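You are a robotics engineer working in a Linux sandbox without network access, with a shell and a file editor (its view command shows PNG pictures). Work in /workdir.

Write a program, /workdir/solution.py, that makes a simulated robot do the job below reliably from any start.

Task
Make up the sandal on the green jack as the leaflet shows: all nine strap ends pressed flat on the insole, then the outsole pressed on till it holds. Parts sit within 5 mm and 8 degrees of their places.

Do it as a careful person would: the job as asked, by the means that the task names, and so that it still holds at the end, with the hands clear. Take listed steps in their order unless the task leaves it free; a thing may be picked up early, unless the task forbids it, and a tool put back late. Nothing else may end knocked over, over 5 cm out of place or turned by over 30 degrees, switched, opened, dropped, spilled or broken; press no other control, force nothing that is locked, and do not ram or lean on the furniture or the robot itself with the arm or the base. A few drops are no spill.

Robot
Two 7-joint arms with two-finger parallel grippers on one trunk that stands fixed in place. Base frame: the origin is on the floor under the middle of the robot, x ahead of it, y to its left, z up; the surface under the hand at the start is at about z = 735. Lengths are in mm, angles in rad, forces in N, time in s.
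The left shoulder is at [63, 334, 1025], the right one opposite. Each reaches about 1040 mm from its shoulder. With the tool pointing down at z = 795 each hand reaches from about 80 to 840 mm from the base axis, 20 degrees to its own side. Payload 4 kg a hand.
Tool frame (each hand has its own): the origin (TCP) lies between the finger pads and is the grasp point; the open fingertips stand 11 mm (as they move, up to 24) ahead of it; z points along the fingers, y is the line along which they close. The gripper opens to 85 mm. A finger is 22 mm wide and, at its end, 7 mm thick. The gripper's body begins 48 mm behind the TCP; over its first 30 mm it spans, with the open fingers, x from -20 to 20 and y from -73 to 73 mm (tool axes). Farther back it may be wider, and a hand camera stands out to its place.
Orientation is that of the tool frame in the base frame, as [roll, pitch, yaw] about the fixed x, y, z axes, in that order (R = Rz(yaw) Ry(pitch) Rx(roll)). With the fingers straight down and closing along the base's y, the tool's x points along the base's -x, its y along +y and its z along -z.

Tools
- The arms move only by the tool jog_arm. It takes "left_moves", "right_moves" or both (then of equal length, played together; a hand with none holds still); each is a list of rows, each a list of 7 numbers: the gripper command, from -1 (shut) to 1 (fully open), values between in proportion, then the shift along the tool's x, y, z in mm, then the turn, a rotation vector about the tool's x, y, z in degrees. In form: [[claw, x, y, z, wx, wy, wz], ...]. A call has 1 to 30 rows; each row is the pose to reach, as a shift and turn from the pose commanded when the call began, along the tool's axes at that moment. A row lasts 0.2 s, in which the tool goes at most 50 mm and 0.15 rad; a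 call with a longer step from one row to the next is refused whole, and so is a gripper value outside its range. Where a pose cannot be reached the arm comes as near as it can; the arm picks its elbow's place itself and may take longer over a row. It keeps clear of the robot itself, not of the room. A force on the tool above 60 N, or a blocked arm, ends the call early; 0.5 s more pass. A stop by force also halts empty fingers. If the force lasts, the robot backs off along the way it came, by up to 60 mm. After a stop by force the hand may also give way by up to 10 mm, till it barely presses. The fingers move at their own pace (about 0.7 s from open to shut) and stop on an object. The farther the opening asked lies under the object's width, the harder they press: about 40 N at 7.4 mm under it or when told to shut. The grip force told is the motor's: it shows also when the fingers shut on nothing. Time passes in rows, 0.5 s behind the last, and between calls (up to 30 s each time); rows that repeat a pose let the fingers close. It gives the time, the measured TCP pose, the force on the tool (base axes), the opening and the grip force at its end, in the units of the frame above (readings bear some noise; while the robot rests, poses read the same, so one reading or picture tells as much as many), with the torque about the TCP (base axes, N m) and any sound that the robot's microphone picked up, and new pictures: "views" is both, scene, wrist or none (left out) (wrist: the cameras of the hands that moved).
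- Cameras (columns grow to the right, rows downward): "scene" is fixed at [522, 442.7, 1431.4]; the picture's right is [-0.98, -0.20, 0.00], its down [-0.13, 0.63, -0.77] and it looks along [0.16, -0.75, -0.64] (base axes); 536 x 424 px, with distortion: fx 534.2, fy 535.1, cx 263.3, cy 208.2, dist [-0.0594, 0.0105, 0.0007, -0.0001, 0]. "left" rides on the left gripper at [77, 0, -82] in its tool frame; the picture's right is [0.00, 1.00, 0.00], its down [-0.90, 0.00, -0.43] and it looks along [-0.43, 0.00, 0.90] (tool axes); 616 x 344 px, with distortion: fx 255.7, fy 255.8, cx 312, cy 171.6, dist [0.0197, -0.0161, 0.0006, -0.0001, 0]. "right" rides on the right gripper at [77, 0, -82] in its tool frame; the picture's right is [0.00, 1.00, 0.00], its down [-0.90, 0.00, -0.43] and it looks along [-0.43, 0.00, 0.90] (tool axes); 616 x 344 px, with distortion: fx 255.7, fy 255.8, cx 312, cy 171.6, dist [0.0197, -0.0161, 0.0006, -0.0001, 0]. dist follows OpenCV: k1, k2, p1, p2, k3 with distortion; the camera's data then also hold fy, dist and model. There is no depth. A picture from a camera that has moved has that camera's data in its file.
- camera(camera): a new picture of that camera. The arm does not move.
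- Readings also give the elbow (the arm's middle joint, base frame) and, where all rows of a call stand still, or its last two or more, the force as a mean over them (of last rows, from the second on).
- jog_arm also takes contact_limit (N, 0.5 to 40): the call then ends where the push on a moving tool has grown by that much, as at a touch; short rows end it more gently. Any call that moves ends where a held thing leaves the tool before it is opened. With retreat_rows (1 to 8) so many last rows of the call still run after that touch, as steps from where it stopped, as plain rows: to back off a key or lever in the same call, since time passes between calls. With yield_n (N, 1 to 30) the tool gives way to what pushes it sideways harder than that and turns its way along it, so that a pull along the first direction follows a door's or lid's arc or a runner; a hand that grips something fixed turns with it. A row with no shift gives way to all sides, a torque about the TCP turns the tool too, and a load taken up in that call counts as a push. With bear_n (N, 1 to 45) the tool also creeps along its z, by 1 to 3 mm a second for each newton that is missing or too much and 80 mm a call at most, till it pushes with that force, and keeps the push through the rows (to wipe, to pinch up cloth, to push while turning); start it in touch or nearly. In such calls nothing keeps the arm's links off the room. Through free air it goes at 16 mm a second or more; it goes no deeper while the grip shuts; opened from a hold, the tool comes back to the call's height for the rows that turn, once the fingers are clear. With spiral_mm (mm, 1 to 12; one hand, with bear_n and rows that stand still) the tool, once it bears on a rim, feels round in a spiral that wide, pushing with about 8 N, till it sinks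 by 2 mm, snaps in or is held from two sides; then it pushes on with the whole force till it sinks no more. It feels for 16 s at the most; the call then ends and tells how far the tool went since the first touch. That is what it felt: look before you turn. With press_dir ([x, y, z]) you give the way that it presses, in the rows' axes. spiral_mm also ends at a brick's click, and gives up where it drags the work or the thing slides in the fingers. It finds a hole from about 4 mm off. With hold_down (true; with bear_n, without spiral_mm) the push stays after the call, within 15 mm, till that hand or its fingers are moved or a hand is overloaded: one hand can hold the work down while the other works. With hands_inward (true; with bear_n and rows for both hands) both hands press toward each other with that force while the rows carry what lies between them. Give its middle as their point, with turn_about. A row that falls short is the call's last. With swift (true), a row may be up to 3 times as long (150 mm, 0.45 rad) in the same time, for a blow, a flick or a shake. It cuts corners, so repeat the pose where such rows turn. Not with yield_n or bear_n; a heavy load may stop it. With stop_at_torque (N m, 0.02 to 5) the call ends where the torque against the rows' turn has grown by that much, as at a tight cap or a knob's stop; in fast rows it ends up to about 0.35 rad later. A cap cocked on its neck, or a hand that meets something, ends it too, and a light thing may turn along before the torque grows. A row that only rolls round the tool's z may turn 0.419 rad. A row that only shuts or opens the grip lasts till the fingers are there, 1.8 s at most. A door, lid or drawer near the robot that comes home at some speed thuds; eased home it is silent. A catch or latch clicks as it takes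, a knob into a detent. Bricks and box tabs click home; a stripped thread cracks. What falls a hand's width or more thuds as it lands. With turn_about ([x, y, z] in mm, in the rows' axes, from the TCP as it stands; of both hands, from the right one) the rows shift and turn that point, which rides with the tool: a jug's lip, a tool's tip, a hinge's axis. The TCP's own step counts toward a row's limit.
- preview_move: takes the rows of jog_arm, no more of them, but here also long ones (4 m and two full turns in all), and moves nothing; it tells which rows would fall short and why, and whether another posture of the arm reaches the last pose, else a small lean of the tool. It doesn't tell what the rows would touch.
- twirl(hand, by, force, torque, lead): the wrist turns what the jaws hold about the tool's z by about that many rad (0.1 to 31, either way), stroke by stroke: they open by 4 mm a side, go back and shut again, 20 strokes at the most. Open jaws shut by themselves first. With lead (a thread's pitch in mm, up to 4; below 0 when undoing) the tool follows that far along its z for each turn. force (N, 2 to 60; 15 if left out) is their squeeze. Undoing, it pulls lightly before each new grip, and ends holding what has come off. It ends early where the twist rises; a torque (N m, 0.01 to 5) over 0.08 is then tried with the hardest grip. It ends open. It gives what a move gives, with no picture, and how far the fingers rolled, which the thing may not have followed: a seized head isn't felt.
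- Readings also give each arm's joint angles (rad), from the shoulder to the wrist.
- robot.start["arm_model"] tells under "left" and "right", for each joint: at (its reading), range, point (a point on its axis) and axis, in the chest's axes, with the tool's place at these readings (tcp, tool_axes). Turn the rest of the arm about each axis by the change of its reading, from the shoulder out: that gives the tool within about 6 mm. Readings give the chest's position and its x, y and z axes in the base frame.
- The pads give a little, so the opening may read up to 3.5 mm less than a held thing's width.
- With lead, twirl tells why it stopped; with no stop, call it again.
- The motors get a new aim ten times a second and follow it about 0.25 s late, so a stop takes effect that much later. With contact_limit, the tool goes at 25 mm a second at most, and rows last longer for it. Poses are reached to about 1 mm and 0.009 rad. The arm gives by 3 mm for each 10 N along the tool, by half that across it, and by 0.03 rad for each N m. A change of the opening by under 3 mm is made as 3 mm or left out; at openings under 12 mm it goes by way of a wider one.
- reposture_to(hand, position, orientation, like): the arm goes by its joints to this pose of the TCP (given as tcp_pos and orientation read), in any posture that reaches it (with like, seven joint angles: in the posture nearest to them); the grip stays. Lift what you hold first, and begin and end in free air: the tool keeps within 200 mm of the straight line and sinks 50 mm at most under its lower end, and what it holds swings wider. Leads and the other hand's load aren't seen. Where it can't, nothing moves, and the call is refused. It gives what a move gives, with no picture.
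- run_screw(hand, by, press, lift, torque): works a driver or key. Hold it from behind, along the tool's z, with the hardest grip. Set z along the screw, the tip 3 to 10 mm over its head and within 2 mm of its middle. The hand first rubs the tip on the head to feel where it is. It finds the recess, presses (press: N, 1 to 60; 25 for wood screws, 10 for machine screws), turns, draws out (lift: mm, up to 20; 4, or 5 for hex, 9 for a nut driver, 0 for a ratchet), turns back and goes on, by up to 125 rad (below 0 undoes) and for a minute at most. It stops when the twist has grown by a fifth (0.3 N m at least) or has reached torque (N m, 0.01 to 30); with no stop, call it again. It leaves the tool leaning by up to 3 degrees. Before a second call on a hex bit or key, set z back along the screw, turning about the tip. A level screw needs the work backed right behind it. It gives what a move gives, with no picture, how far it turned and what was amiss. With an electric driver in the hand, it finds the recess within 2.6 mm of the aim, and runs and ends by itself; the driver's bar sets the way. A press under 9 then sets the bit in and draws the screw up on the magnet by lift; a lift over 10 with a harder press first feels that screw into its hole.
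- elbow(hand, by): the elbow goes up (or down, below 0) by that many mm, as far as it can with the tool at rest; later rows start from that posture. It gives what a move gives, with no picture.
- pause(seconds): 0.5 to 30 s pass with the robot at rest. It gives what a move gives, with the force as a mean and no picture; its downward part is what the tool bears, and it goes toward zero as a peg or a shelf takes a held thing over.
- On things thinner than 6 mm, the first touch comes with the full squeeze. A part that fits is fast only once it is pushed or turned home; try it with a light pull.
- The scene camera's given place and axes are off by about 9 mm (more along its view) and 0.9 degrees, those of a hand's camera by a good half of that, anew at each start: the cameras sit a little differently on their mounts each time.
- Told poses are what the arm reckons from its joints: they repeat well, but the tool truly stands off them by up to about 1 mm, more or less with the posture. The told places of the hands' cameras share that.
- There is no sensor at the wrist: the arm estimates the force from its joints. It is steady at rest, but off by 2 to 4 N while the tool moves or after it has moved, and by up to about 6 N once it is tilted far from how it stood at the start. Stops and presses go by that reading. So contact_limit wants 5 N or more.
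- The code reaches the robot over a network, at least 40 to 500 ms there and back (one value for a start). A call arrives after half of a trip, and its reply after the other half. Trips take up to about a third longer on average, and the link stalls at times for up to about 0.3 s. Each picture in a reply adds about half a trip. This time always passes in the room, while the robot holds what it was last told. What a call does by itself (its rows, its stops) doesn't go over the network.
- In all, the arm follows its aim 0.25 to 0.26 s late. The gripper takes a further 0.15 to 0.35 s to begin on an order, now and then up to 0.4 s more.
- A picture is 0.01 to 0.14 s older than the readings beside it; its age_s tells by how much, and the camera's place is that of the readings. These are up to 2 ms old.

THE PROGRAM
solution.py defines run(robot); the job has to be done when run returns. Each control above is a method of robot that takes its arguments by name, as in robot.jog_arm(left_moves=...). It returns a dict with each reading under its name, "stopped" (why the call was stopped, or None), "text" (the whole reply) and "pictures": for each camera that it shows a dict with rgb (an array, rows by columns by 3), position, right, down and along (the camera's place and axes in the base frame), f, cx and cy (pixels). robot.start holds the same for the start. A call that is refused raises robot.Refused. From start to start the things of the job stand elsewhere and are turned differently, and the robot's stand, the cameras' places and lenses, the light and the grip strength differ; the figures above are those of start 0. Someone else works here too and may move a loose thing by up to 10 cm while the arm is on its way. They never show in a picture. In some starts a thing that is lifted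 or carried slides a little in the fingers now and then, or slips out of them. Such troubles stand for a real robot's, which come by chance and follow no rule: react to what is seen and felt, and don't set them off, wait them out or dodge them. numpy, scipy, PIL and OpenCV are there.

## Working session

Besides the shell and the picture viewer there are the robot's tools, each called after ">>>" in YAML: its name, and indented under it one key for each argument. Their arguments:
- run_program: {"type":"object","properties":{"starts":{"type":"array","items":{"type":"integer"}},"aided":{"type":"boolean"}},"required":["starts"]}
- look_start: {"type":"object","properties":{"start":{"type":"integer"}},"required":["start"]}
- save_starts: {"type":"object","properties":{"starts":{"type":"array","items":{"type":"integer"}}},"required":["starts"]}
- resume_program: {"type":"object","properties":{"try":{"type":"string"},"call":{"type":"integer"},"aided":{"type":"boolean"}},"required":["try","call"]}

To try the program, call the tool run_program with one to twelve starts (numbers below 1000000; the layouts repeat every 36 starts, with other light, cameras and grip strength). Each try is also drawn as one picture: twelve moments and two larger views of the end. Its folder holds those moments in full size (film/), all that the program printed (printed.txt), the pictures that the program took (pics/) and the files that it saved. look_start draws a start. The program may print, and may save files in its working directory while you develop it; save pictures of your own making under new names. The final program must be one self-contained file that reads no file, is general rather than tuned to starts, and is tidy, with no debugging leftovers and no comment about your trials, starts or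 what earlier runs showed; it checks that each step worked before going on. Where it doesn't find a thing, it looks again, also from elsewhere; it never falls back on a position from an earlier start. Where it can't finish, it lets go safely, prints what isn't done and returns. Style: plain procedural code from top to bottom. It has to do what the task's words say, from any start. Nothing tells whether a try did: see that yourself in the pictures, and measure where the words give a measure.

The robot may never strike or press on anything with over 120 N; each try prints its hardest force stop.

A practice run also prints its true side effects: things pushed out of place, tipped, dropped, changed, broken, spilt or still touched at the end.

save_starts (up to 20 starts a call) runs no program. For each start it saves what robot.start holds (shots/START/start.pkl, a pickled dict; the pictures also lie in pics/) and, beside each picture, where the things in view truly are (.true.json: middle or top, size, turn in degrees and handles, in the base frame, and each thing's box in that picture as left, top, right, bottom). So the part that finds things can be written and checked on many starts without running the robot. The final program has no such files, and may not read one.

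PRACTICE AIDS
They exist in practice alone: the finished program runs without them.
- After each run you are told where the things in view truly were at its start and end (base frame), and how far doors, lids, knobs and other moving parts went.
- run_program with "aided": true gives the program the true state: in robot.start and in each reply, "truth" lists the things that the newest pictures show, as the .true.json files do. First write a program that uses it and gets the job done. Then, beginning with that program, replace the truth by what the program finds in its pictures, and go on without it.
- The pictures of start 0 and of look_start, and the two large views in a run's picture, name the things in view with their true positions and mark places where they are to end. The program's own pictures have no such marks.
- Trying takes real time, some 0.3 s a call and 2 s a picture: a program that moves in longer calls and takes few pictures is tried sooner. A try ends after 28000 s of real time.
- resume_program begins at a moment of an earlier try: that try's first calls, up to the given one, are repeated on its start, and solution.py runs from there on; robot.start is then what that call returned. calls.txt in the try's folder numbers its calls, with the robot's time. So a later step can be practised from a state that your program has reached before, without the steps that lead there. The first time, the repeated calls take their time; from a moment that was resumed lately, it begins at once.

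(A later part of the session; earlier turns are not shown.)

View /workdir/runs/059_start5037/film.png

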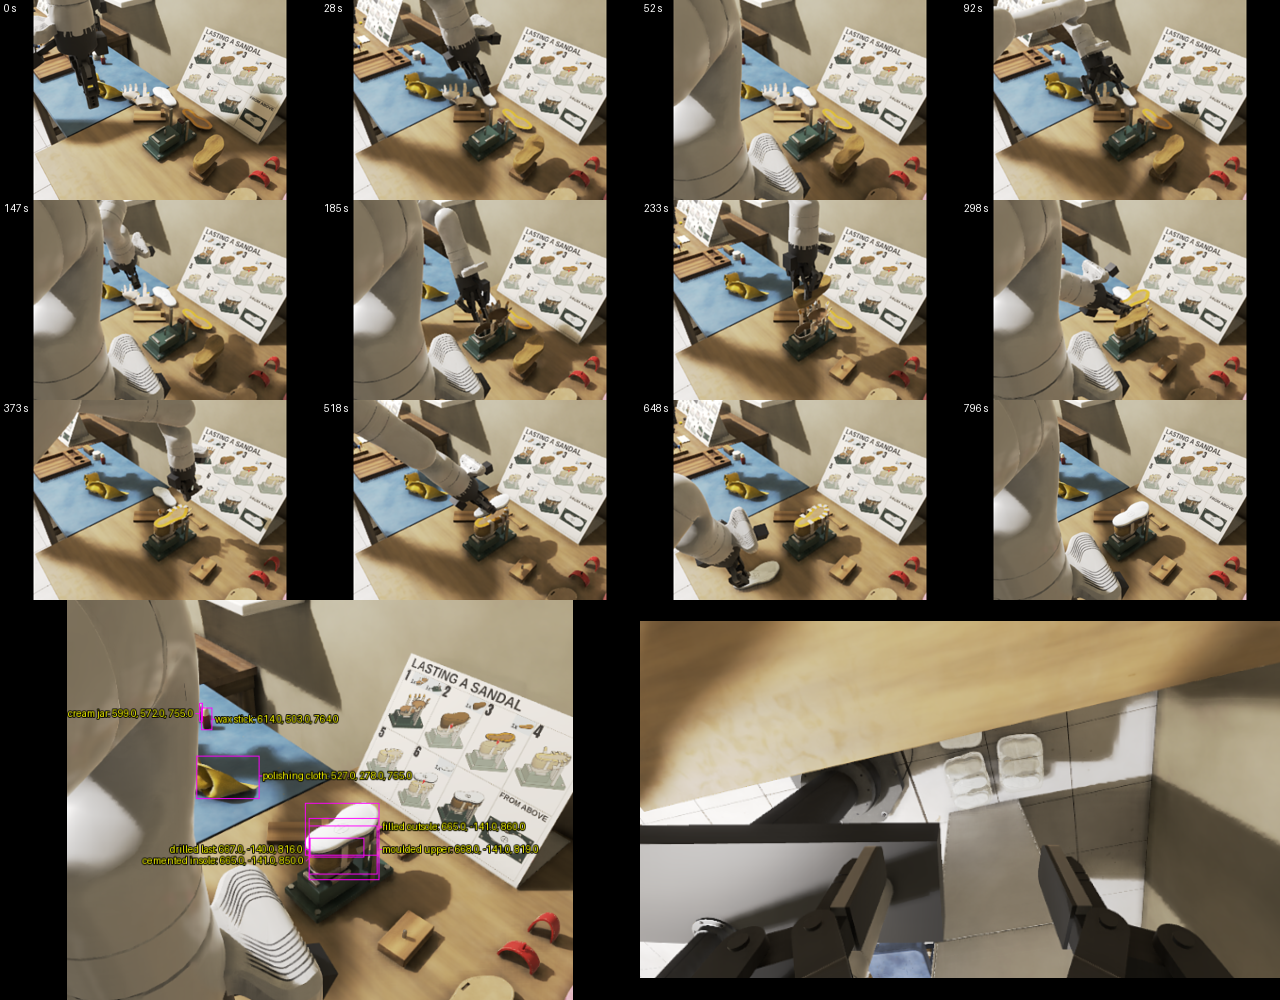

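>>> run_program:
  starts: [5040,5041,5042,5043,5044,5045,5046,5047,5048,5049,5050,5051]

```text
start 5040: the program ran to its end; ended at 967 s after 596 calls; force stops 0; side effects: none; picture: runs/060_start5040/film.png
truly, at the start (base frame, mm): moulded upper middle [567.0, -36.0, 769.0], turned -157.0 degrees; drilled last middle [536.0, -341.0, 786.0], turned -38.0 degrees; cemented insole middle [759.0, -328.0, 749.0], turned -123.0 degrees; filled outsole middle [824.0, -131.0, 742.0], turned 102.0 degrees; eighth strap end middle [580.0, 2.0, 811.0], turned to 125.0 degrees (shut 0.0, open 125.0); seventh strap end middle [538.0, -10.0, 810.0], turned to 125.0 degrees (shut 0.0, open 125.0); sixth strap end middle [517.0, -24.0, 810.0], turned to 125.0 degrees (shut 0.0, open 125.0); fifth strap end middle [503.0, -45.0, 810.0], turned to 125.0 degrees (shut 0.0, open 125.0); ninth strap end middle [604.0, -57.0, 811.0], turned to 125.0 degrees (shut 0.0, open 125.0); first strap end middle [573.0, -75.0, 810.0], turned to 125.0 degrees (shut 0.0, open 125.0); fourth strap end middle [500.0, -75.0, 810.0], turned to 125.0 degrees (shut 0.0, open 125.0); second strap end middle [551.0, -84.0, 810.0], turned to 125.0 degrees (shut 0.0, open 125.0); third strap end middle [527.0, -90.0, 810.0], turned to 125.0 degrees (shut 0.0, open 125.0); peg block middle [517.0, -327.0, 753.0], turned -38.0 degrees; left footbed middle [593.0, -507.0, 750.0], turned -6.0 degrees; rib rest middle [593.0, -507.0, 741.0], turned -6.0 degrees
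truly, at the end (base frame, mm): moulded upper middle [661.0, -213.0, 819.0], turned -6.0 degrees; drilled last middle [660.0, -211.0, 816.0], turned -6.0 degrees; cemented insole middle [660.0, -211.0, 850.0], turned -7.0 degrees; filled outsole middle [660.0, -211.0, 860.0], turned -7.0 degrees; left footbed middle [593.0, -507.0, 750.0], turned -6.0 degrees; peg block middle [517.0, -327.0, 753.0], turned -38.0 degrees; left tread sole middle [583.0, -607.0, 742.0], turned -6.0 degrees
truly, parts that move: eighth strap end turns from 0 (shut) to 125 (open) degrees: 125 at the start, -0.6 to 125 on the way, 0.2 at the end; seventh strap end turns from 0 (shut) to 125 (open) degrees: 125 at the start, -0.6 to 125 on the way, 0.2 at the end; sixth strap end turns from 0 (shut) to 125 (open) degrees: 125 at the start, -0.5 to 125 on the way, 0.2 at the end; fifth strap end turns from 0 (shut) to 125 (open) degrees: 125 at the start, -0.6 to 125 on the way, 0.2 at the end; ninth strap end turns from 0 (shut) to 125 (open) degrees: 125 at the start, -0.3 to 125 on the way, 0.2 at the end; first strap end turns from 0 (shut) to 125 (open) degrees: 125 at the start, -0.6 to 125 on the way, 0.2 at the end; fourth strap end turns from 0 (shut) to 125 (open) degrees: 125 at the start, -0.5 to 125 on the way, 0.2 at the end; second strap end turns from 0 (shut) to 125 (open) degrees: 125 at the start, -0.5 to 125 on the way, 0.2 at the end
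The sandal is made up.

start 5041: the program ran to its end; ended at 830 s after 469 calls; force stops 0; side effects: none; picture: runs/060_start5041/film.png
truly, at the start (base frame, mm): moulded upper middle [734.0, -162.0, 771.0], turned -117.0 degrees; drilled last middle [507.0, -213.0, 786.0], turned 27.0 degrees; cemented insole middle [793.0, -228.0, 749.0], turned -89.0 degrees; filled outsole middle [782.0, -6.0, 742.0], turned -88.0 degrees; toe rest middle [603.0, 27.0, 753.0], turned 2.0 degrees; peg block middle [487.0, -224.0, 753.0], turned 27.0 degrees; left footbed middle [604.0, -424.0, 750.0], turned 2.0 degrees; eighth strap end middle [723.0, -159.0, 828.0], turned to 125.0 degrees (shut 0.0, open 125.0); rib rest middle [604.0, -424.0, 741.0], turned 2.0 degrees; seventh strap end middle [702.0, -191.0, 807.0], turned to 125.0 degrees (shut 0.0, open 125.0); sixth strap end middle [696.0, -211.0, 793.0], turned to 125.0 degrees (shut 0.0, open 125.0); polishing cloth middle [564.0, 314.0, 755.0], its own corners [[537.0, 432.0, 738.0], [561.0, 332.0, 736.0], [659.0, 211.0, 736.0], [516.0, 352.0, 748.0]], 20% lying open; left tread sole middle [608.0, -524.0, 742.0], turned 2.0 degrees; ninth strap end middle [781.0, -174.0, 805.0], turned to 125.0 degrees (shut 0.0, open 125.0); fourth strap end middle [719.0, -248.0, 762.0], turned to 125.0 degrees (shut 0.0, open 125.0); left toe strap middle [733.0, -413.0, 759.0], turned 2.0 degrees
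truly, at the end (base frame, mm): moulded upper middle [628.0, -124.0, 819.0], turned 3.0 degrees; drilled last middle [627.0, -121.0, 816.0], turned 3.0 degrees; cemented insole middle [627.0, -122.0, 850.0], turned 4.0 degrees; filled outsole middle [627.0, -122.0, 860.0], turned 4.0 degrees; left tread sole middle [608.0, -524.0, 742.0], turned 2.0 degrees; left footbed middle [604.0, -424.0, 750.0], turned 2.0 degrees; rib rest middle [604.0, -424.0, 741.0], turned 2.0 degrees; polishing cloth middle [564.0, 314.0, 755.0], its own corners [[537.0, 432.0, 738.0], [561.0, 332.0, 736.0], [659.0, 211.0, 736.0], [516.0, 352.0, 748.0]], 20% lying open; peg block middle [486.0, -225.0, 753.0], turned 27.0 degrees
truly, parts that move: eighth strap end turns from 0 (shut) to 125 (open) degrees: 125 at the start, -2 to 125 on the way, 0.2 at the end; seventh strap end turns from 0 (shut) to 125 (open) degrees: 125 at the start, -0.7 to 125 on the way, 0.2 at the end; sixth strap end turns from 0 (shut) to 125 (open) degrees: 125 at the start, -0.8 to 125 on the way, 0.2 at the end; ninth strap end turns from 0 (shut) to 125 (open) degrees: 125 at the start, -0.6 to 125 on the way, 0.2 at the end; fourth strap end turns from 0 (shut) to 125 (open) degrees: 125 at the start, -0.6 to 125 on the way, 0.2 at the end; third strap end turns from 0 (shut) to 125 (open) degrees: 124.2 at the start, -0.7 to 124.3 on the way, 0.2 at the end; second strap end turns from 0 (shut) to 125 (open) degrees: 125 at the start, -0.5 to 125 on the way, 0.2 at the end; fifth strap end turns from 0 (shut) to 125 (open) degrees: 125 at the start, -0.5 to 125 on the way, 0.2 at the end
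The sandal is made up.

start 5042: the program ran to its end; ended at 722 s after 339 calls; force stops 0; side effects: none; picture: runs/060_start5042/film.png
truly, at the start (base frame, mm): moulded upper middle [534.0, 167.0, 769.0], turned -92.0 degrees; drilled last middle [574.0, -201.0, 786.0], turned -15.0 degrees; cemented insole middle [775.0, -104.0, 749.0], turned -98.0 degrees; filled outsole middle [708.0, 145.0, 742.0], turned -101.0 degrees; eighth strap end middle [504.0, 194.0, 811.0], turned to 125.0 degrees (shut 0.0, open 125.0); seventh strap end middle [499.0, 151.0, 810.0], turned to 125.0 degrees (shut 0.0, open 125.0); sixth strap end middle [503.0, 126.0, 810.0], turned to 125.0 degrees (shut 0.0, open 125.0); fifth strap end middle [516.0, 104.0, 810.0], turned to 125.0 degrees (shut 0.0, open 125.0); ninth strap end middle [569.0, 192.0, 811.0], turned to 125.0 degrees (shut 0.0, open 125.0); peg block middle [551.0, -196.0, 753.0], turned -15.0 degrees; first strap end middle [572.0, 155.0, 810.0], turned to 125.0 degrees (shut 0.0, open 125.0); fourth strap end middle [542.0, 89.0, 810.0], turned to 125.0 degrees (shut 0.0, open 125.0); second strap end middle [572.0, 132.0, 810.0], turned to 125.0 degrees (shut 0.0, open 125.0); third strap end middle [567.0, 108.0, 810.0], turned to 125.0 degrees (shut 0.0, open 125.0); polishing cloth middle [486.0, 398.0, 755.0], its own corners [[438.0, 508.0, 738.0], [480.0, 414.0, 736.0], [598.0, 314.0, 736.0], [432.0, 426.0, 748.0]], 20% lying open; toe rest middle [553.0, 103.0, 753.0], turned 25.0 degrees
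truly, at the end (base frame, mm): moulded upper middle [629.0, -23.0, 819.0], turned 13.0 degrees; drilled last middle [627.0, -20.0, 816.0], turned 13.0 degrees; cemented insole middle [627.0, -23.0, 850.0], turned 13.0 degrees; filled outsole middle [627.0, -23.0, 860.0], turned 13.0 degrees; polishing cloth middle [486.0, 398.0, 755.0], its own corners [[438.0, 508.0, 738.0], [480.0, 414.0, 736.0], [598.0, 314.0, 736.0], [432.0, 426.0, 748.0]], 20% lying open
truly, parts that move: eighth strap end turns from 0 (shut) to 125 (open) degrees: 125 at the start, -0.5 to 127.6 on the way, 0.2 at the end; seventh strap end turns from 0 (shut) to 125 (open) degrees: 125 at the start, -0.5 to 125 on the way, 0.2 at the end; sixth strap end turns from 0 (shut) to 125 (open) degrees: 125 at the start, -0.5 to 125 on the way, 0.2 at the end; fifth strap end turns from 0 (shut) to 125 (open) degrees: 125 at the start, -0.6 to 125 on the way, 0.2 at the end; ninth strap end turns from 0 (shut) to 125 (open) degrees: 125 at the start, 0.2 to 125 on the way, 0.2 at the end; first strap end turns from 0 (shut) to 125 (open) degrees: 125 at the start, -0.5 to 125 on the way, 0.2 at the end; fourth strap end turns from 0 (shut) to 125 (open) degrees: 125 at the start, -0.6 to 125 on the way, 0.2 at the end; second strap end turns from 0 (shut) to 125 (open) degrees: 125 at the start, -0.5 to 125 on the way, 0.2 at the end
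The sandal is made up.

start 5043: the program ran to its end; ended at 985 s after 516 calls; force stops 0; side effects: none; picture: runs/060_start5043/film.png
truly, at the start (base frame, mm): moulded upper middle [444.0, -80.0, 769.0], turned -15.0 degrees; drilled last middle [531.0, -241.0, 786.0], turned 23.0 degrees; cemented insole middle [741.0, -267.0, 749.0], turned -51.0 degrees; filled outsole middle [785.0, -11.0, 742.0], turned 94.0 degrees; ninth strap end middle [428.0, -41.0, 811.0], turned to 125.0 degrees (shut 0.0, open 125.0); first strap end middle [464.0, -46.0, 810.0], turned to 125.0 degrees (shut 0.0, open 125.0); second strap end middle [486.0, -52.0, 810.0], turned to 125.0 degrees (shut 0.0, open 125.0); third strap end middle [509.0, -63.0, 810.0], turned to 125.0 degrees (shut 0.0, open 125.0); fourth strap end middle [521.0, -91.0, 810.0], turned to 125.0 degrees (shut 0.0, open 125.0); eighth strap end middle [411.0, -103.0, 811.0], turned to 125.0 degrees (shut 0.0, open 125.0); seventh strap end middle [451.0, -119.0, 810.0], turned to 125.0 degrees (shut 0.0, open 125.0); fifth strap end middle [500.0, -113.0, 810.0], turned to 125.0 degrees (shut 0.0, open 125.0); sixth strap end middle [476.0, -121.0, 810.0], turned to 125.0 degrees (shut 0.0, open 125.0); toe rest middle [507.0, -5.0, 753.0], turned 18.0 degrees; left footbed middle [616.0, -412.0, 750.0], turned 6.0 degrees; peg block middle [510.0, -251.0, 753.0], turned 23.0 degrees
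truly, at the end (base frame, mm): moulded upper middle [624.0, -112.0, 819.0], turned 6.0 degrees; drilled last middle [622.0, -109.0, 816.0], turned 6.0 degrees; cemented insole middle [622.0, -110.0, 850.0], turned 6.0 degrees; filled outsole middle [622.0, -110.0, 860.0], turned 6.0 degrees; polishing cloth middle [534.0, 323.0, 755.0], its own corners [[501.0, 438.0, 738.0], [531.0, 340.0, 736.0], [635.0, 225.0, 736.0], [484.0, 358.0, 748.0]], 20% lying open; left tread sole middle [626.0, -511.0, 742.0], turned 6.0 degrees; left footbed middle [616.0, -412.0, 750.0], turned 6.0 degrees; rib rest middle [616.0, -412.0, 741.0], turned 6.0 degrees; small punch middle [349.0, 838.0, 765.0], turned -84.0 degrees; peg block middle [510.0, -251.0, 753.0], turned 23.0 degrees; medium punch middle [393.0, 842.0, 765.0], turned -84.0 degrees
truly, parts that move: ninth strap end turns from 0 (shut) to 125 (open) degrees: 125 at the start, -0 to 125 on the way, 0.2 at the end; first strap end turns from 0 (shut) to 125 (open) degrees: 125 at the start, -0.1 to 125 on the way, 0.2 at the end; second strap end turns from 0 (shut) to 125 (open) degrees: 125 at the start, -0.5 to 125 on the way, 0.2 at the end; third strap end turns from 0 (shut) to 125 (open) degrees: 125 at the start, -0.3 to 125 on the way, 0.2 at the end; fourth strap end turns from 0 (shut) to 125 (open) degrees: 125 at the start, -0.4 to 125 on the way, 0.2 at the end; eighth strap end turns from 0 (shut) to 125 (open) degrees: 125 at the start, -0 to 125 on the way, 0.2 at the end; seventh strap end turns from 0 (shut) to 125 (open) degrees: 125 at the start, -0 to 125 on the way, 0.2 at the end; fifth strap end turns from 0 (shut) to 125 (open) degrees: 125 at the start, -0.6 to 125 on the way, 0.2 at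 the end
The sandal is made up.

start 5044: the program ran to its end; ended at 664 s after 356 calls; force stops 0; side effects: none; picture: runs/060_start5044/film.png
truly, at the start (base frame, mm): moulded upper middle [540.0, -59.0, 770.0], turned 27.0 degrees; drilled last middle [577.0, -268.0, 786.0], turned 33.0 degrees; cemented insole middle [753.0, -289.0, 749.0], turned -68.0 degrees; filled outsole middle [821.0, -36.0, 742.0], turned 105.0 degrees; ninth strap end middle [534.0, -45.0, 827.0], turned to 125.0 degrees (shut 0.0, open 125.0); eighth strap end middle [551.0, -103.0, 806.0], turned to 125.0 degrees (shut 0.0, open 125.0); first strap end middle [560.0, -26.0, 811.0], turned to 125.0 degrees (shut 0.0, open 125.0); peg block middle [558.0, -281.0, 753.0], turned 33.0 degrees; second strap end middle [579.0, -17.0, 800.0], turned to 125.0 degrees (shut 0.0, open 125.0); third strap end middle [599.0, -10.0, 787.0], turned to 125.0 degrees (shut 0.0, open 125.0); seventh strap end middle [586.0, -89.0, 783.0], turned to 124.7 degrees (shut 0.0, open 125.0); sixth strap end middle [604.0, -75.0, 773.0], turned to 125.0 degrees (shut 0.0, open 125.0); fourth strap end middle [621.0, -25.0, 770.0], turned to 125.0 degrees (shut 0.0, open 125.0); toe rest middle [560.0, 3.0, 753.0], turned 0.0 degrees; left footbed middle [642.0, -423.0, 750.0], turned 1.0 degrees; fifth strap end middle [617.0, -54.0, 768.0], turned to 125.0 degrees (shut 0.0, open 125.0)
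truly, at the end (base frame, mm): moulded upper middle [672.0, -124.0, 819.0], turned 2.0 degrees; drilled last middle [670.0, -122.0, 816.0], turned 2.0 degrees; cemented insole middle [670.0, -123.0, 850.0], turned 1.0 degrees; filled outsole middle [670.0, -123.0, 860.0], turned 1.0 degrees; left tread sole middle [644.0, -523.0, 742.0], turned 1.0 degrees; peg block middle [558.0, -281.0, 753.0], turned 33.0 degrees; left footbed middle [642.0, -423.0, 750.0], turned 1.0 degrees; small punch middle [425.0, 843.0, 765.0], turned -89.0 degrees; rib rest middle [641.0, -423.0, 741.0], turned 1.0 degrees; polishing cloth middle [615.0, 316.0, 755.0], its own corners [[590.0, 433.0, 738.0], [613.0, 333.0, 736.0], [708.0, 211.0, 736.0], [567.0, 354.0, 748.0]], 20% lying open; small punch middle [469.0, 844.0, 765.0], turned -89.0 degrees
truly, parts that move: ninth strap end turns from 0 (shut) to 125 (open) degrees: 125 at the start, -0.7 to 125.1 on the way, 0.2 at the end; eighth strap end turns from 0 (shut) to 125 (open) degrees: 125 at the start, -0.4 to 125 on the way, 0.2 at the end; first strap end turns from 0 (shut) to 125 (open) degrees: 125 at the start, -0.8 to 125 on the way, 0.2 at the end; second strap end turns from 0 (shut) to 125 (open) degrees: 125 at the start, -0.4 to 125 on the way, 0.2 at the end; third strap end turns from 0 (shut) to 125 (open) degrees: 125 at the start, -0.5 to 125 on the way, 0.2 at the end; seventh strap end turns from 0 (shut) to 125 (open) degrees: 124.7 at the start, -0.3 to 124.7 on the way, 0.2 at the end; sixth strap end turns from 0 (shut) to 125 (open) degrees: 125 at the start, -0.5 to 125 on the way, 0.2 at the end; fourth strap end turns from 0 (shut) to 125 (open) degrees: 125 at the start, -0.2 to 125 on the way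, 0.2 at the end
The sandal is made up.

start 5045: the program ran to its end; ended at 613 s after 328 calls; force stops 0; side effects: none; picture: runs/060_start5045/film.png
truly, at the start (base frame, mm): moulded upper middle [533.0, 36.0, 765.0], turned 11.0 degrees; drilled last middle [526.0, -292.0, 786.0], turned 1.0 degrees; cemented insole middle [681.0, -358.0, 749.0], turned -67.0 degrees; filled outsole middle [770.0, -103.0, 742.0], turned -86.0 degrees; seventh strap end middle [547.0, 64.0, 812.0], turned to 125.0 degrees (shut 0.0, open 125.0); eighth strap end middle [504.0, 58.0, 810.0], turned to 125.0 degrees (shut 0.0, open 125.0); sixth strap end middle [571.0, 70.0, 806.0], turned to 125.0 degrees (shut 0.0, open 125.0); fifth strap end middle [590.0, 79.0, 792.0], turned to 125.0 degrees (shut 0.0, open 125.0); fourth strap end middle [601.0, 91.0, 767.0], turned to 125.0 degrees (shut 0.0, open 125.0); ninth strap end middle [497.0, 80.0, 750.0], turned to 125.0 degrees (shut 0.0, open 125.0); first strap end middle [532.0, 88.0, 744.0], turned to 123.2 degrees (shut 0.0, open 125.0); third strap end middle [579.0, 96.0, 745.0], turned to 125.0 degrees (shut 0.0, open 125.0); second strap end middle [554.0, 93.0, 743.0], turned to 125.0 degrees (shut 0.0, open 125.0); toe rest middle [539.0, -44.0, 753.0], turned 24.0 degrees; peg block middle [503.0, -293.0, 753.0], turned 1.0 degrees; polishing cloth middle [592.0, 236.0, 755.0], its own corners [[577.0, 355.0, 738.0], [592.0, 253.0, 736.0], [677.0, 124.0, 736.0], [548.0, 278.0, 748.0]], 20% lying open
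truly, at the end (base frame, mm): moulded upper middle [614.0, -208.0, 819.0], turned -3.0 degrees; drilled last middle [613.0, -205.0, 816.0], turned -3.0 degrees; cemented insole middle [613.0, -206.0, 850.0], turned -2.0 degrees; filled outsole middle [613.0, -206.0, 860.0], turned -2.0 degrees; left footbed middle [561.0, -503.0, 750.0], turned -3.0 degrees; rib rest middle [560.0, -503.0, 741.0], turned -3.0 degrees; left tread sole middle [555.0, -603.0, 742.0], turned -3.0 degrees; peg block middle [503.0, -293.0, 753.0], turned 1.0 degrees; left toe strap middle [690.0, -505.0, 759.0], turned -3.0 degrees; ninth strap end middle [589.0, -187.0, 854.0], turned to 0.2 degrees (shut 0.0, open 125.0)
truly, parts that move: seventh strap end turns from 0 (shut) to 125 (open) degrees: 125 at the start, -0.6 to 125 on the way, 0.2 at the end; eighth strap end turns from 0 (shut) to 125 (open) degrees: 125 at the start, -0.6 to 125.1 on the way, 0.2 at the end; sixth strap end turns from 0 (shut) to 125 (open) degrees: 125 at the start, -0.7 to 125 on the way, 0.2 at the end; fifth strap end turns from 0 (shut) to 125 (open) degrees: 125 at the start, -0.6 to 125 on the way, 0.2 at the end; fourth strap end turns from 0 (shut) to 125 (open) degrees: 125 at the start, -0.5 to 125 on the way, 0.2 at the end; ninth strap end turns from 0 (shut) to 125 (open) degrees: 125 at the start, -0.5 to 125 on the way, 0.2 at the end; first strap end turns from 0 (shut) to 125 (open) degrees: 123.2 at the start, -0.4 to 123.3 on the way, 0.2 at the end; third strap end turns from 0 (shut) to 125 (open) degrees: 125 at the start, -0.4 to 125 on the way, 0.2 at the end
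The sandal is made up.

start 5046: the program ran to its end; ended at 536 s after 316 calls; force stops 0; side effects: none; picture: runs/060_start5046/film.png
truly, at the start (base frame, mm): moulded upper middle [530.0, -85.0, 781.0], turned 62.0 degrees; drilled last middle [535.0, -360.0, 786.0], turned 14.0 degrees; cemented insole middle [768.0, -361.0, 749.0], turned -99.0 degrees; filled outsole middle [795.0, -67.0, 742.0], turned -107.0 degrees; third strap end middle [528.0, -18.0, 822.0], turned to 125.0 degrees (shut 0.0, open 125.0); second strap end middle [512.0, -37.0, 822.0], turned to 125.0 degrees (shut 0.0, open 125.0); fourth strap end middle [558.0, -12.0, 822.0], turned to 125.0 degrees (shut 0.0, open 125.0); first strap end middle [501.0, -58.0, 822.0], turned to 125.0 degrees (shut 0.0, open 125.0); fifth strap end middle [575.0, -38.0, 822.0], turned to 125.0 degrees (shut 0.0, open 125.0); ninth strap end middle [488.0, -92.0, 823.0], turned to 125.0 degrees (shut 0.0, open 125.0); sixth strap end middle [577.0, -63.0, 822.0], turned to 125.0 degrees (shut 0.0, open 125.0); seventh strap end middle [569.0, -86.0, 822.0], turned to 125.0 degrees (shut 0.0, open 125.0); eighth strap end middle [545.0, -123.0, 823.0], turned to 125.0 degrees (shut 0.0, open 125.0); peg block middle [513.0, -366.0, 753.0], turned 14.0 degrees; left footbed middle [569.0, -499.0, 750.0], turned -5.0 degrees; rib rest middle [568.0, -498.0, 741.0], turned -5.0 degrees
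truly, at the end (base frame, mm): moulded upper middle [631.0, -205.0, 819.0], turned -4.0 degrees; drilled last middle [630.0, -202.0, 816.0], turned -4.0 degrees; cemented insole middle [630.0, -204.0, 850.0], turned -4.0 degrees; filled outsole middle [630.0, -204.0, 860.0], turned -4.0 degrees; peg block middle [513.0, -366.0, 753.0], turned 14.0 degrees; left footbed middle [569.0, -499.0, 750.0], turned -5.0 degrees; left tread sole middle [560.0, -598.0, 742.0], turned -5.0 degrees
truly, parts that move: third strap end turns from 0 (shut) to 125 (open) degrees: 125 at the start, -0.4 to 125 on the way, 0.2 at the end; second strap end turns from 0 (shut) to 125 (open) degrees: 125 at the start, -0.4 to 125 on the way, 0.2 at the end; fourth strap end turns from 0 (shut) to 125 (open) degrees: 125 at the start, -0.5 to 125 on the way, 0.2 at the end; first strap end turns from 0 (shut) to 125 (open) degrees: 125 at the start, -0.4 to 125 on the way, 0.2 at the end; fifth strap end turns from 0 (shut) to 125 (open) degrees: 125 at the start, -0.6 to 125 on the way, 0.2 at the end; ninth strap end turns from 0 (shut) to 125 (open) degrees: 125 at the start, -0 to 125 on the way, 0.2 at the end; sixth strap end turns from 0 (shut) to 125 (open) degrees: 125 at the start, -0.6 to 125 on the way, 0.2 at the end; seventh strap end turns from 0 (shut) to 125 (open) degrees: 125 at the start, -0.4 to 125 on the way, 0.2 at the end
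The sandal is made up.

start 5047: the program ran to its end; ended at 578 s after 340 calls; force stops 0; side effects: none; picture: runs/060_start5047/film.png
truly, at the start (base frame, mm): moulded upper middle [586.0, 19.0, 769.0], turned -18.0 degrees; drilled last middle [590.0, -352.0, 786.0], turned -24.0 degrees; cemented insole middle [745.0, -393.0, 749.0], turned -98.0 degrees; filled outsole middle [753.0, -89.0, 742.0], turned -81.0 degrees; peg block middle [568.0, -343.0, 753.0], turned -24.0 degrees; left footbed middle [554.0, -502.0, 750.0], turned -4.0 degrees; rib rest middle [554.0, -501.0, 741.0], turned -4.0 degrees; small punch middle [506.0, 776.0, 765.0], turned -94.0 degrees; small punch middle [462.0, 779.0, 765.0], turned -94.0 degrees; medium punch middle [550.0, 772.0, 765.0], turned -94.0 degrees; punch rack middle [486.0, 797.0, 746.0], turned -94.0 degrees; cream jar middle [754.0, 496.0, 755.0], turned 86.0 degrees; left toe strap middle [684.0, -506.0, 759.0], turned -4.0 degrees; wax stick middle [749.0, 427.0, 764.0], turned -94.0 degrees; left tread sole middle [547.0, -601.0, 742.0], turned -4.0 degrees; shoe brush middle [762.0, 596.0, 752.0], turned -94.0 degrees
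truly, at the end (base frame, mm): moulded upper middle [612.0, -207.0, 819.0], turned -4.0 degrees; drilled last middle [611.0, -205.0, 816.0], turned -4.0 degrees; filled outsole middle [611.0, -207.0, 860.0], turned -4.0 degrees; left footbed middle [554.0, -502.0, 750.0], turned -4.0 degrees; rib rest middle [554.0, -501.0, 741.0], turned -4.0 degrees; left tread sole middle [547.0, -601.0, 742.0], turned -4.0 degrees; peg block middle [568.0, -343.0, 753.0], turned -24.0 degrees; left toe strap middle [684.0, -506.0, 759.0], turned -4.0 degrees; ninth strap end middle [588.0, -186.0, 854.0], turned to 0.2 degrees (shut 0.0, open 125.0)
truly, parts that move: seventh strap end turns from 0 (shut) to 125 (open) degrees: 125 at the start, -0 to 125 on the way, 0.2 at the end; sixth strap end turns from 0 (shut) to 125 (open) degrees: 125 at the start, -0.3 to 125 on the way, 0.2 at the end; fifth strap end turns from 0 (shut) to 125 (open) degrees: 125 at the start, -0.3 to 125 on the way, 0.2 at the end; fourth strap end turns from 0 (shut) to 125 (open) degrees: 125 at the start, -0.2 to 125 on the way, 0.2 at the end; third strap end turns from 0 (shut) to 125 (open) degrees: 125 at the start, -0.4 to 125 on the way, 0.2 at the end; second strap end turns from 0 (shut) to 125 (open) degrees: 125 at the start, -0.4 to 125 on the way, 0.2 at the end; eighth strap end turns from 0 (shut) to 125 (open) degrees: 125 at the start, -0.8 to 125 on the way, 0.2 at the end; first strap end turns from 0 (shut) to 125 (open) degrees: 125 at the start, -0 to 125 on the way, 0.2 at the end
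The sandal is made up.

start 5048: the program ran to its end; ended at 716 s after 313 calls; force stops 0; side effects: none; picture: runs/060_start5048/film.png
truly, at the start (base frame, mm): moulded upper middle [484.0, -31.0, 781.0], turned 150.0 degrees; drilled last middle [669.0, -271.0, 786.0], turned -29.0 degrees; cemented insole middle [786.0, -222.0, 749.0], turned -83.0 degrees; filled outsole middle [679.0, 42.0, 742.0], turned -81.0 degrees; fourth strap end middle [412.0, -1.0, 822.0], turned to 125.0 degrees (shut 0.0, open 125.0); fifth strap end middle [438.0, 15.0, 822.0], turned to 125.0 degrees (shut 0.0, open 125.0); third strap end middle [416.0, -31.0, 822.0], turned to 125.0 degrees (shut 0.0, open 125.0); sixth strap end middle [463.0, 16.0, 822.0], turned to 125.0 degrees (shut 0.0, open 125.0); second strap end middle [436.0, -47.0, 822.0], turned to 125.0 degrees (shut 0.0, open 125.0); seventh strap end middle [486.0, 8.0, 822.0], turned to 125.0 degrees (shut 0.0, open 125.0); first strap end middle [456.0, -59.0, 822.0], turned to 125.0 degrees (shut 0.0, open 125.0); eighth strap end middle [522.0, -17.0, 823.0], turned to 125.0 degrees (shut 0.0, open 125.0); ninth strap end middle [489.0, -73.0, 823.0], turned to 125.0 degrees (shut 0.0, open 125.0); toe rest middle [516.0, 1.0, 753.0], turned 28.0 degrees; left footbed middle [617.0, -417.0, 750.0], turned 7.0 degrees; peg block middle [649.0, -261.0, 753.0], turned -29.0 degrees
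truly, at the end (base frame, mm): moulded upper middle [618.0, -117.0, 819.0], turned 7.0 degrees; drilled last middle [617.0, -114.0, 816.0], turned 7.0 degrees; cemented insole middle [616.0, -116.0, 850.0], turned 7.0 degrees; filled outsole middle [616.0, -116.0, 860.0], turned 8.0 degrees; polishing cloth middle [522.0, 316.0, 755.0], its own corners [[487.0, 430.0, 738.0], [518.0, 333.0, 736.0], [625.0, 220.0, 736.0], [471.0, 350.0, 748.0]], 20% lying open; left footbed middle [617.0, -417.0, 750.0], turned 7.0 degrees; rib rest middle [617.0, -417.0, 741.0], turned 7.0 degrees; left tread sole middle [629.0, -517.0, 742.0], turned 7.0 degrees
truly, parts that move: fourth strap end turns from 0 (shut) to 125 (open) degrees: 125 at the start, -1.1 to 125 on the way, 0.2 at the end; fifth strap end turns from 0 (shut) to 125 (open) degrees: 125 at the start, -0.6 to 125 on the way, 0.2 at the end; third strap end turns from 0 (shut) to 125 (open) degrees: 125 at the start, -0.3 to 125 on the way, 0.2 at the end; sixth strap end turns from 0 (shut) to 125 (open) degrees: 125 at the start, -0.6 to 125 on the way, 0.2 at the end; second strap end turns from 0 (shut) to 125 (open) degrees: 125 at the start, -0.6 to 125 on the way, 0.2 at the end; seventh strap end turns from 0 (shut) to 125 (open) degrees: 125 at the start, -0.5 to 125 on the way, 0.2 at the end; first strap end turns from 0 (shut) to 125 (open) degrees: 125 at the start, -0.6 to 125.3 on the way, 0.2 at the end; eighth strap end turns from 0 (shut) to 125 (open) degrees: 125 at the start, -0.6 to 125 on the way, 0.2 at the end
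The sandal is made up.

start 5049: the program ran to its end; ended at 670 s after 311 calls; force stops 0; side effects: none; picture: runs/060_start5049/film.png
truly, at the start (base frame, mm): moulded upper middle [516.0, -135.0, 766.0], turned -122.0 degrees; drilled last middle [534.0, -333.0, 786.0], turned -25.0 degrees; cemented insole middle [782.0, -316.0, 749.0], turned -89.0 degrees; filled outsole middle [745.0, -133.0, 742.0], turned -73.0 degrees; ninth strap end middle [507.0, -121.0, 823.0], turned to 125.0 degrees (shut 0.0, open 125.0); eighth strap end middle [485.0, -87.0, 774.0], turned to 125.0 degrees (shut 0.0, open 125.0); first strap end middle [492.0, -153.0, 814.0], turned to 125.0 degrees (shut 0.0, open 125.0); second strap end middle [480.0, -172.0, 806.0], turned to 125.0 degrees (shut 0.0, open 125.0); seventh strap end middle [463.0, -120.0, 755.0], turned to 125.0 degrees (shut 0.0, open 125.0); third strap end middle [467.0, -190.0, 794.0], turned to 125.0 degrees (shut 0.0, open 125.0); sixth strap end middle [453.0, -142.0, 750.0], turned to 125.0 degrees (shut 0.0, open 125.0); fifth strap end middle [447.0, -166.0, 753.0], turned to 125.0 degrees (shut 0.0, open 125.0); fourth strap end middle [449.0, -191.0, 769.0], turned to 125.0 degrees (shut 0.0, open 125.0); polishing cloth middle [498.0, 210.0, 755.0], its own corners [[456.0, 322.0, 738.0], [494.0, 227.0, 736.0], [608.0, 121.0, 736.0], [446.0, 241.0, 748.0]], 20% lying open; toe rest middle [578.0, -69.0, 753.0], turned 10.0 degrees; peg block middle [513.0, -324.0, 753.0], turned -25.0 degrees
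truly, at the end (base frame, mm): moulded upper middle [624.0, -215.0, 819.0], turned 11.0 degrees; drilled last middle [623.0, -213.0, 816.0], turned 10.0 degrees; cemented insole middle [624.0, -212.0, 850.0], turned 11.0 degrees; filled outsole middle [624.0, -212.0, 860.0], turned 11.0 degrees; small punch middle [271.0, 708.0, 765.0], turned -80.0 degrees; medium punch middle [314.0, 716.0, 765.0], turned -80.0 degrees; cream jar middle [581.0, 501.0, 755.0], turned 100.0 degrees; shoe brush middle [563.0, 599.0, 752.0], turned -80.0 degrees; punch rack middle [245.0, 724.0, 746.0], turned -80.0 degrees; wax stick middle [594.0, 432.0, 764.0], turned -80.0 degrees; peg block middle [513.0, -324.0, 753.0], turned -25.0 degrees; left footbed middle [643.0, -515.0, 750.0], turned 10.0 degrees; polishing cloth middle [498.0, 210.0, 755.0], its own corners [[456.0, 322.0, 738.0], [494.0, 227.0, 736.0], [608.0, 121.0, 736.0], [446.0, 241.0, 748.0]], 20% lying open; left tread sole middle [661.0, -613.0, 742.0], turned 10.0 degrees
truly, parts that move: ninth strap end turns from 0 (shut) to 125 (open) degrees: 125 at the start, -0.3 to 125 on the way, 0.2 at the end; eighth strap end turns from 0 (shut) to 125 (open) degrees: 125 at the start, -0.7 to 125 on the way, 0.2 at the end; first strap end turns from 0 (shut) to 125 (open) degrees: 125 at the start, -0.6 to 125 on the way, 0.2 at the end; second strap end turns from 0 (shut) to 125 (open) degrees: 125 at the start, -0.7 to 125 on the way, 0.2 at the end; seventh strap end turns from 0 (shut) to 125 (open) degrees: 125 at the start, -0.7 to 125 on the way, 0.2 at the end; third strap end turns from 0 (shut) to 125 (open) degrees: 125 at the start, -0.3 to 125 on the way, 0.2 at the end; sixth strap end turns from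 0 (shut) to 125 (open) degrees: 125 at the start, -0.6 to 125 on the way, 0.2 at the end; fifth strap end turns from 0 (shut) to 125 (open) degrees: 125 at the start, -0.6 to 125 on the way, 0.2 at the end
The sandal is made up.

start 5050: the program ran to its end; ended at 1348 s after 681 calls; force stops 0; side effects: none; picture: runs/060_start5050/film.png
truly, at the start (base frame, mm): moulded upper middle [437.0, -59.0, 769.0], turned -136.0 degrees; drilled last middle [599.0, -289.0, 786.0], turned 29.0 degrees; cemented insole middle [790.0, -203.0, 749.0], turned -94.0 degrees; filled outsole middle [696.0, -8.0, 742.0], turned 101.0 degrees; ninth strap end middle [443.0, -70.0, 827.0], turned to 125.0 degrees (shut 0.0, open 125.0); eighth strap end middle [412.0, -19.0, 803.0], turned to 125.0 degrees (shut 0.0, open 125.0); first strap end middle [423.0, -96.0, 809.0], turned to 125.0 degrees (shut 0.0, open 125.0); toe rest middle [550.0, -37.0, 753.0], turned 4.0 degrees; seventh strap end middle [385.0, -42.0, 778.0], turned to 125.0 degrees (shut 0.0, open 125.0); second strap end middle [409.0, -110.0, 797.0], turned to 125.0 degrees (shut 0.0, open 125.0); polishing cloth middle [554.0, 278.0, 755.0], its own corners [[524.0, 394.0, 738.0], [551.0, 295.0, 736.0], [652.0, 177.0, 736.0], [505.0, 314.0, 748.0]], 20% lying open; sixth strap end middle [372.0, -60.0, 767.0], turned to 125.0 degrees (shut 0.0, open 125.0); third strap end middle [392.0, -121.0, 782.0], turned to 125.0 degrees (shut 0.0, open 125.0); fifth strap end middle [365.0, -83.0, 761.0], turned to 125.0 degrees (shut 0.0, open 125.0); fourth strap end middle [369.0, -113.0, 764.0], turned to 125.0 degrees (shut 0.0, open 125.0); left footbed middle [614.0, -459.0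, 750.0], turned 4.0 degrees
truly, at the end (base frame, mm): moulded upper middle [630.0, -158.0, 819.0], turned 3.0 degrees; drilled last middle [629.0, -157.0, 816.0], turned 3.0 degrees; cemented insole middle [629.0, -156.0, 850.0], turned 3.0 degrees; filled outsole middle [629.0, -156.0, 860.0], turned 3.0 degrees; left footbed middle [614.0, -459.0, 750.0], turned 4.0 degrees; rib rest middle [613.0, -459.0, 741.0], turned 4.0 degrees; left tread sole middle [621.0, -559.0, 742.0], turned 4.0 degrees; punch rack middle [361.0, 817.0, 746.0], turned -86.0 degrees; wax stick middle [674.0, 487.0, 764.0], turned -86.0 degrees; peg block middle [580.0, -300.0, 753.0], turned 29.0 degrees; cream jar middle [669.0, 557.0, 755.0], turned 94.0 degrees; shoe brush middle [663.0, 657.0, 752.0], turned -86.0 degrees
truly, parts that move: ninth strap end turns from 0 (shut) to 125 (open) degrees: 125 at the start, -1.3 to 125.1 on the way, 0.2 at the end; eighth strap end turns from 0 (shut) to 125 (open) degrees: 125 at the start, -0.8 to 125 on the way, 0.2 at the end; first strap end turns from 0 (shut) to 125 (open) degrees: 125 at the start, -0.7 to 125 on the way, 0.2 at the end; seventh strap end turns from 0 (shut) to 125 (open) degrees: 125 at the start, -0.6 to 125 on the way, 0.2 at the end; second strap end turns from 0 (shut) to 125 (open) degrees: 125 at the start, -0.6 to 125 on the way, 0.2 at the end; sixth strap end turns from 0 (shut) to 125 (open) degrees: 125 at the start, -0.6 to 125 on the way, 0.2 at the end; third strap end turns from 0 (shut) to 125 (open) degrees: 125 at the start, -0.3 to 125 on the way, 0.2 at the end; fifth strap end turns from 0 (shut) to 125 (open) degrees: 125 at the start, -0.7 to 125 on the way, 0.2 at the end
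The sandal is made up.

start 5051: the program ran to its end; ended at 592 s after 319 calls; force stops 0; side effects: none; picture: runs/060_start5051/film.png
truly, at the start (base frame, mm): moulded upper middle [496.0, -87.0, 769.0], turned -87.0 degrees; drilled last middle [682.0, -300.0, 786.0], turned 24.0 degrees; cemented insole middle [775.0, -127.0, 749.0], turned -72.0 degrees; filled outsole middle [725.0, 39.0, 742.0], turned -72.0 degrees; eighth strap end middle [464.0, -62.0, 811.0], turned to 125.0 degrees (shut 0.0, open 125.0); ninth strap end middle [528.0, -59.0, 811.0], turned to 125.0 degrees (shut 0.0, open 125.0); fifth strap end middle [482.0, -150.0, 810.0], turned to 125.0 degrees (shut 0.0, open 125.0); sixth strap end middle [468.0, -130.0, 810.0], turned to 125.0 degrees (shut 0.0, open 125.0); seventh strap end middle [462.0, -106.0, 810.0], turned to 125.0 degrees (shut 0.0, open 125.0); fourth strap end middle [509.0, -163.0, 810.0], turned to 125.0 degrees (shut 0.0, open 125.0); first strap end middle [535.0, -95.0, 810.0], turned to 125.0 degrees (shut 0.0, open 125.0); third strap end middle [533.0, -143.0, 810.0], turned to 125.0 degrees (shut 0.0, open 125.0); second strap end middle [536.0, -118.0, 810.0], turned to 125.0 degrees (shut 0.0, open 125.0); toe rest middle [574.0, 20.0, 753.0], turned 11.0 degrees; polishing cloth middle [490.0, 298.0, 755.0], its own corners [[446.0, 410.0, 738.0], [485.0, 315.0, 736.0], [601.0, 211.0, 736.0], [437.0, 328.0, 748.0]], 20% lying open
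truly, at the end (base frame, mm): moulded upper middle [623.0, -125.0, 819.0], turned 12.0 degrees; drilled last middle [622.0, -122.0, 816.0], turned 12.0 degrees; filled outsole middle [620.0, -124.0, 860.0], turned 13.0 degrees; wax stick middle [582.0, 522.0, 764.0], turned -79.0 degrees; cream jar middle [569.0, 591.0, 755.0], turned 101.0 degrees; polishing cloth middle [490.0, 298.0, 755.0], its own corners [[446.0, 410.0, 738.0], [485.0, 315.0, 736.0], [601.0, 211.0, 736.0], [437.0, 328.0, 748.0]], 20% lying open; small punch middle [254.0, 793.0, 765.0], turned -79.0 degrees; medium punch middle [298.0, 801.0, 765.0], turned -79.0 degrees; shoe brush middle [549.0, 689.0, 752.0], turned -79.0 degrees; small punch middle [211.0, 784.0, 765.0], turned -79.0 degrees; punch rack middle [229.0, 808.0, 746.0], turned -79.0 degrees; left footbed middle [646.0, -424.0, 750.0], turned 11.0 degrees; rib rest middle [646.0, -424.0, 741.0], turned 11.0 degrees; left tread sole middle [666.0, -522.0, 742.0], turned 11.0 degrees
truly, parts that move: eighth strap end turns from 0 (shut) to 125 (open) degrees: 125 at the start, 0 to 125 on the way, 0.2 at the end; ninth strap end turns from 0 (shut) to 125 (open) degrees: 125 at the start, -0 to 125 on the way, 0.2 at the end; fifth strap end turns from 0 (shut) to 125 (open) degrees: 125 at the start, -0.5 to 125 on the way, 0.2 at the end; sixth strap end turns from 0 (shut) to 125 (open) degrees: 125 at the start, -0.6 to 125 on the way, 0.2 at the end; seventh strap end turns from 0 (shut) to 125 (open) degrees: 125 at the start, -0.2 to 125 on the way, 0.2 at the end; fourth strap end turns from 0 (shut) to 125 (open) degrees: 125 at the start, -0.4 to 125 on the way, 0.2 at the end; first strap end turns from 0 (shut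) to 125 (open) degrees: 125 at the start, -0.5 to 125 on the way, 0.2 at the end; third strap end turns from 0 (shut) to 125 (open) degrees: 125 at the start, -0.3 to 125 on the way, 0.2 at the end
The sandal is made up.
```

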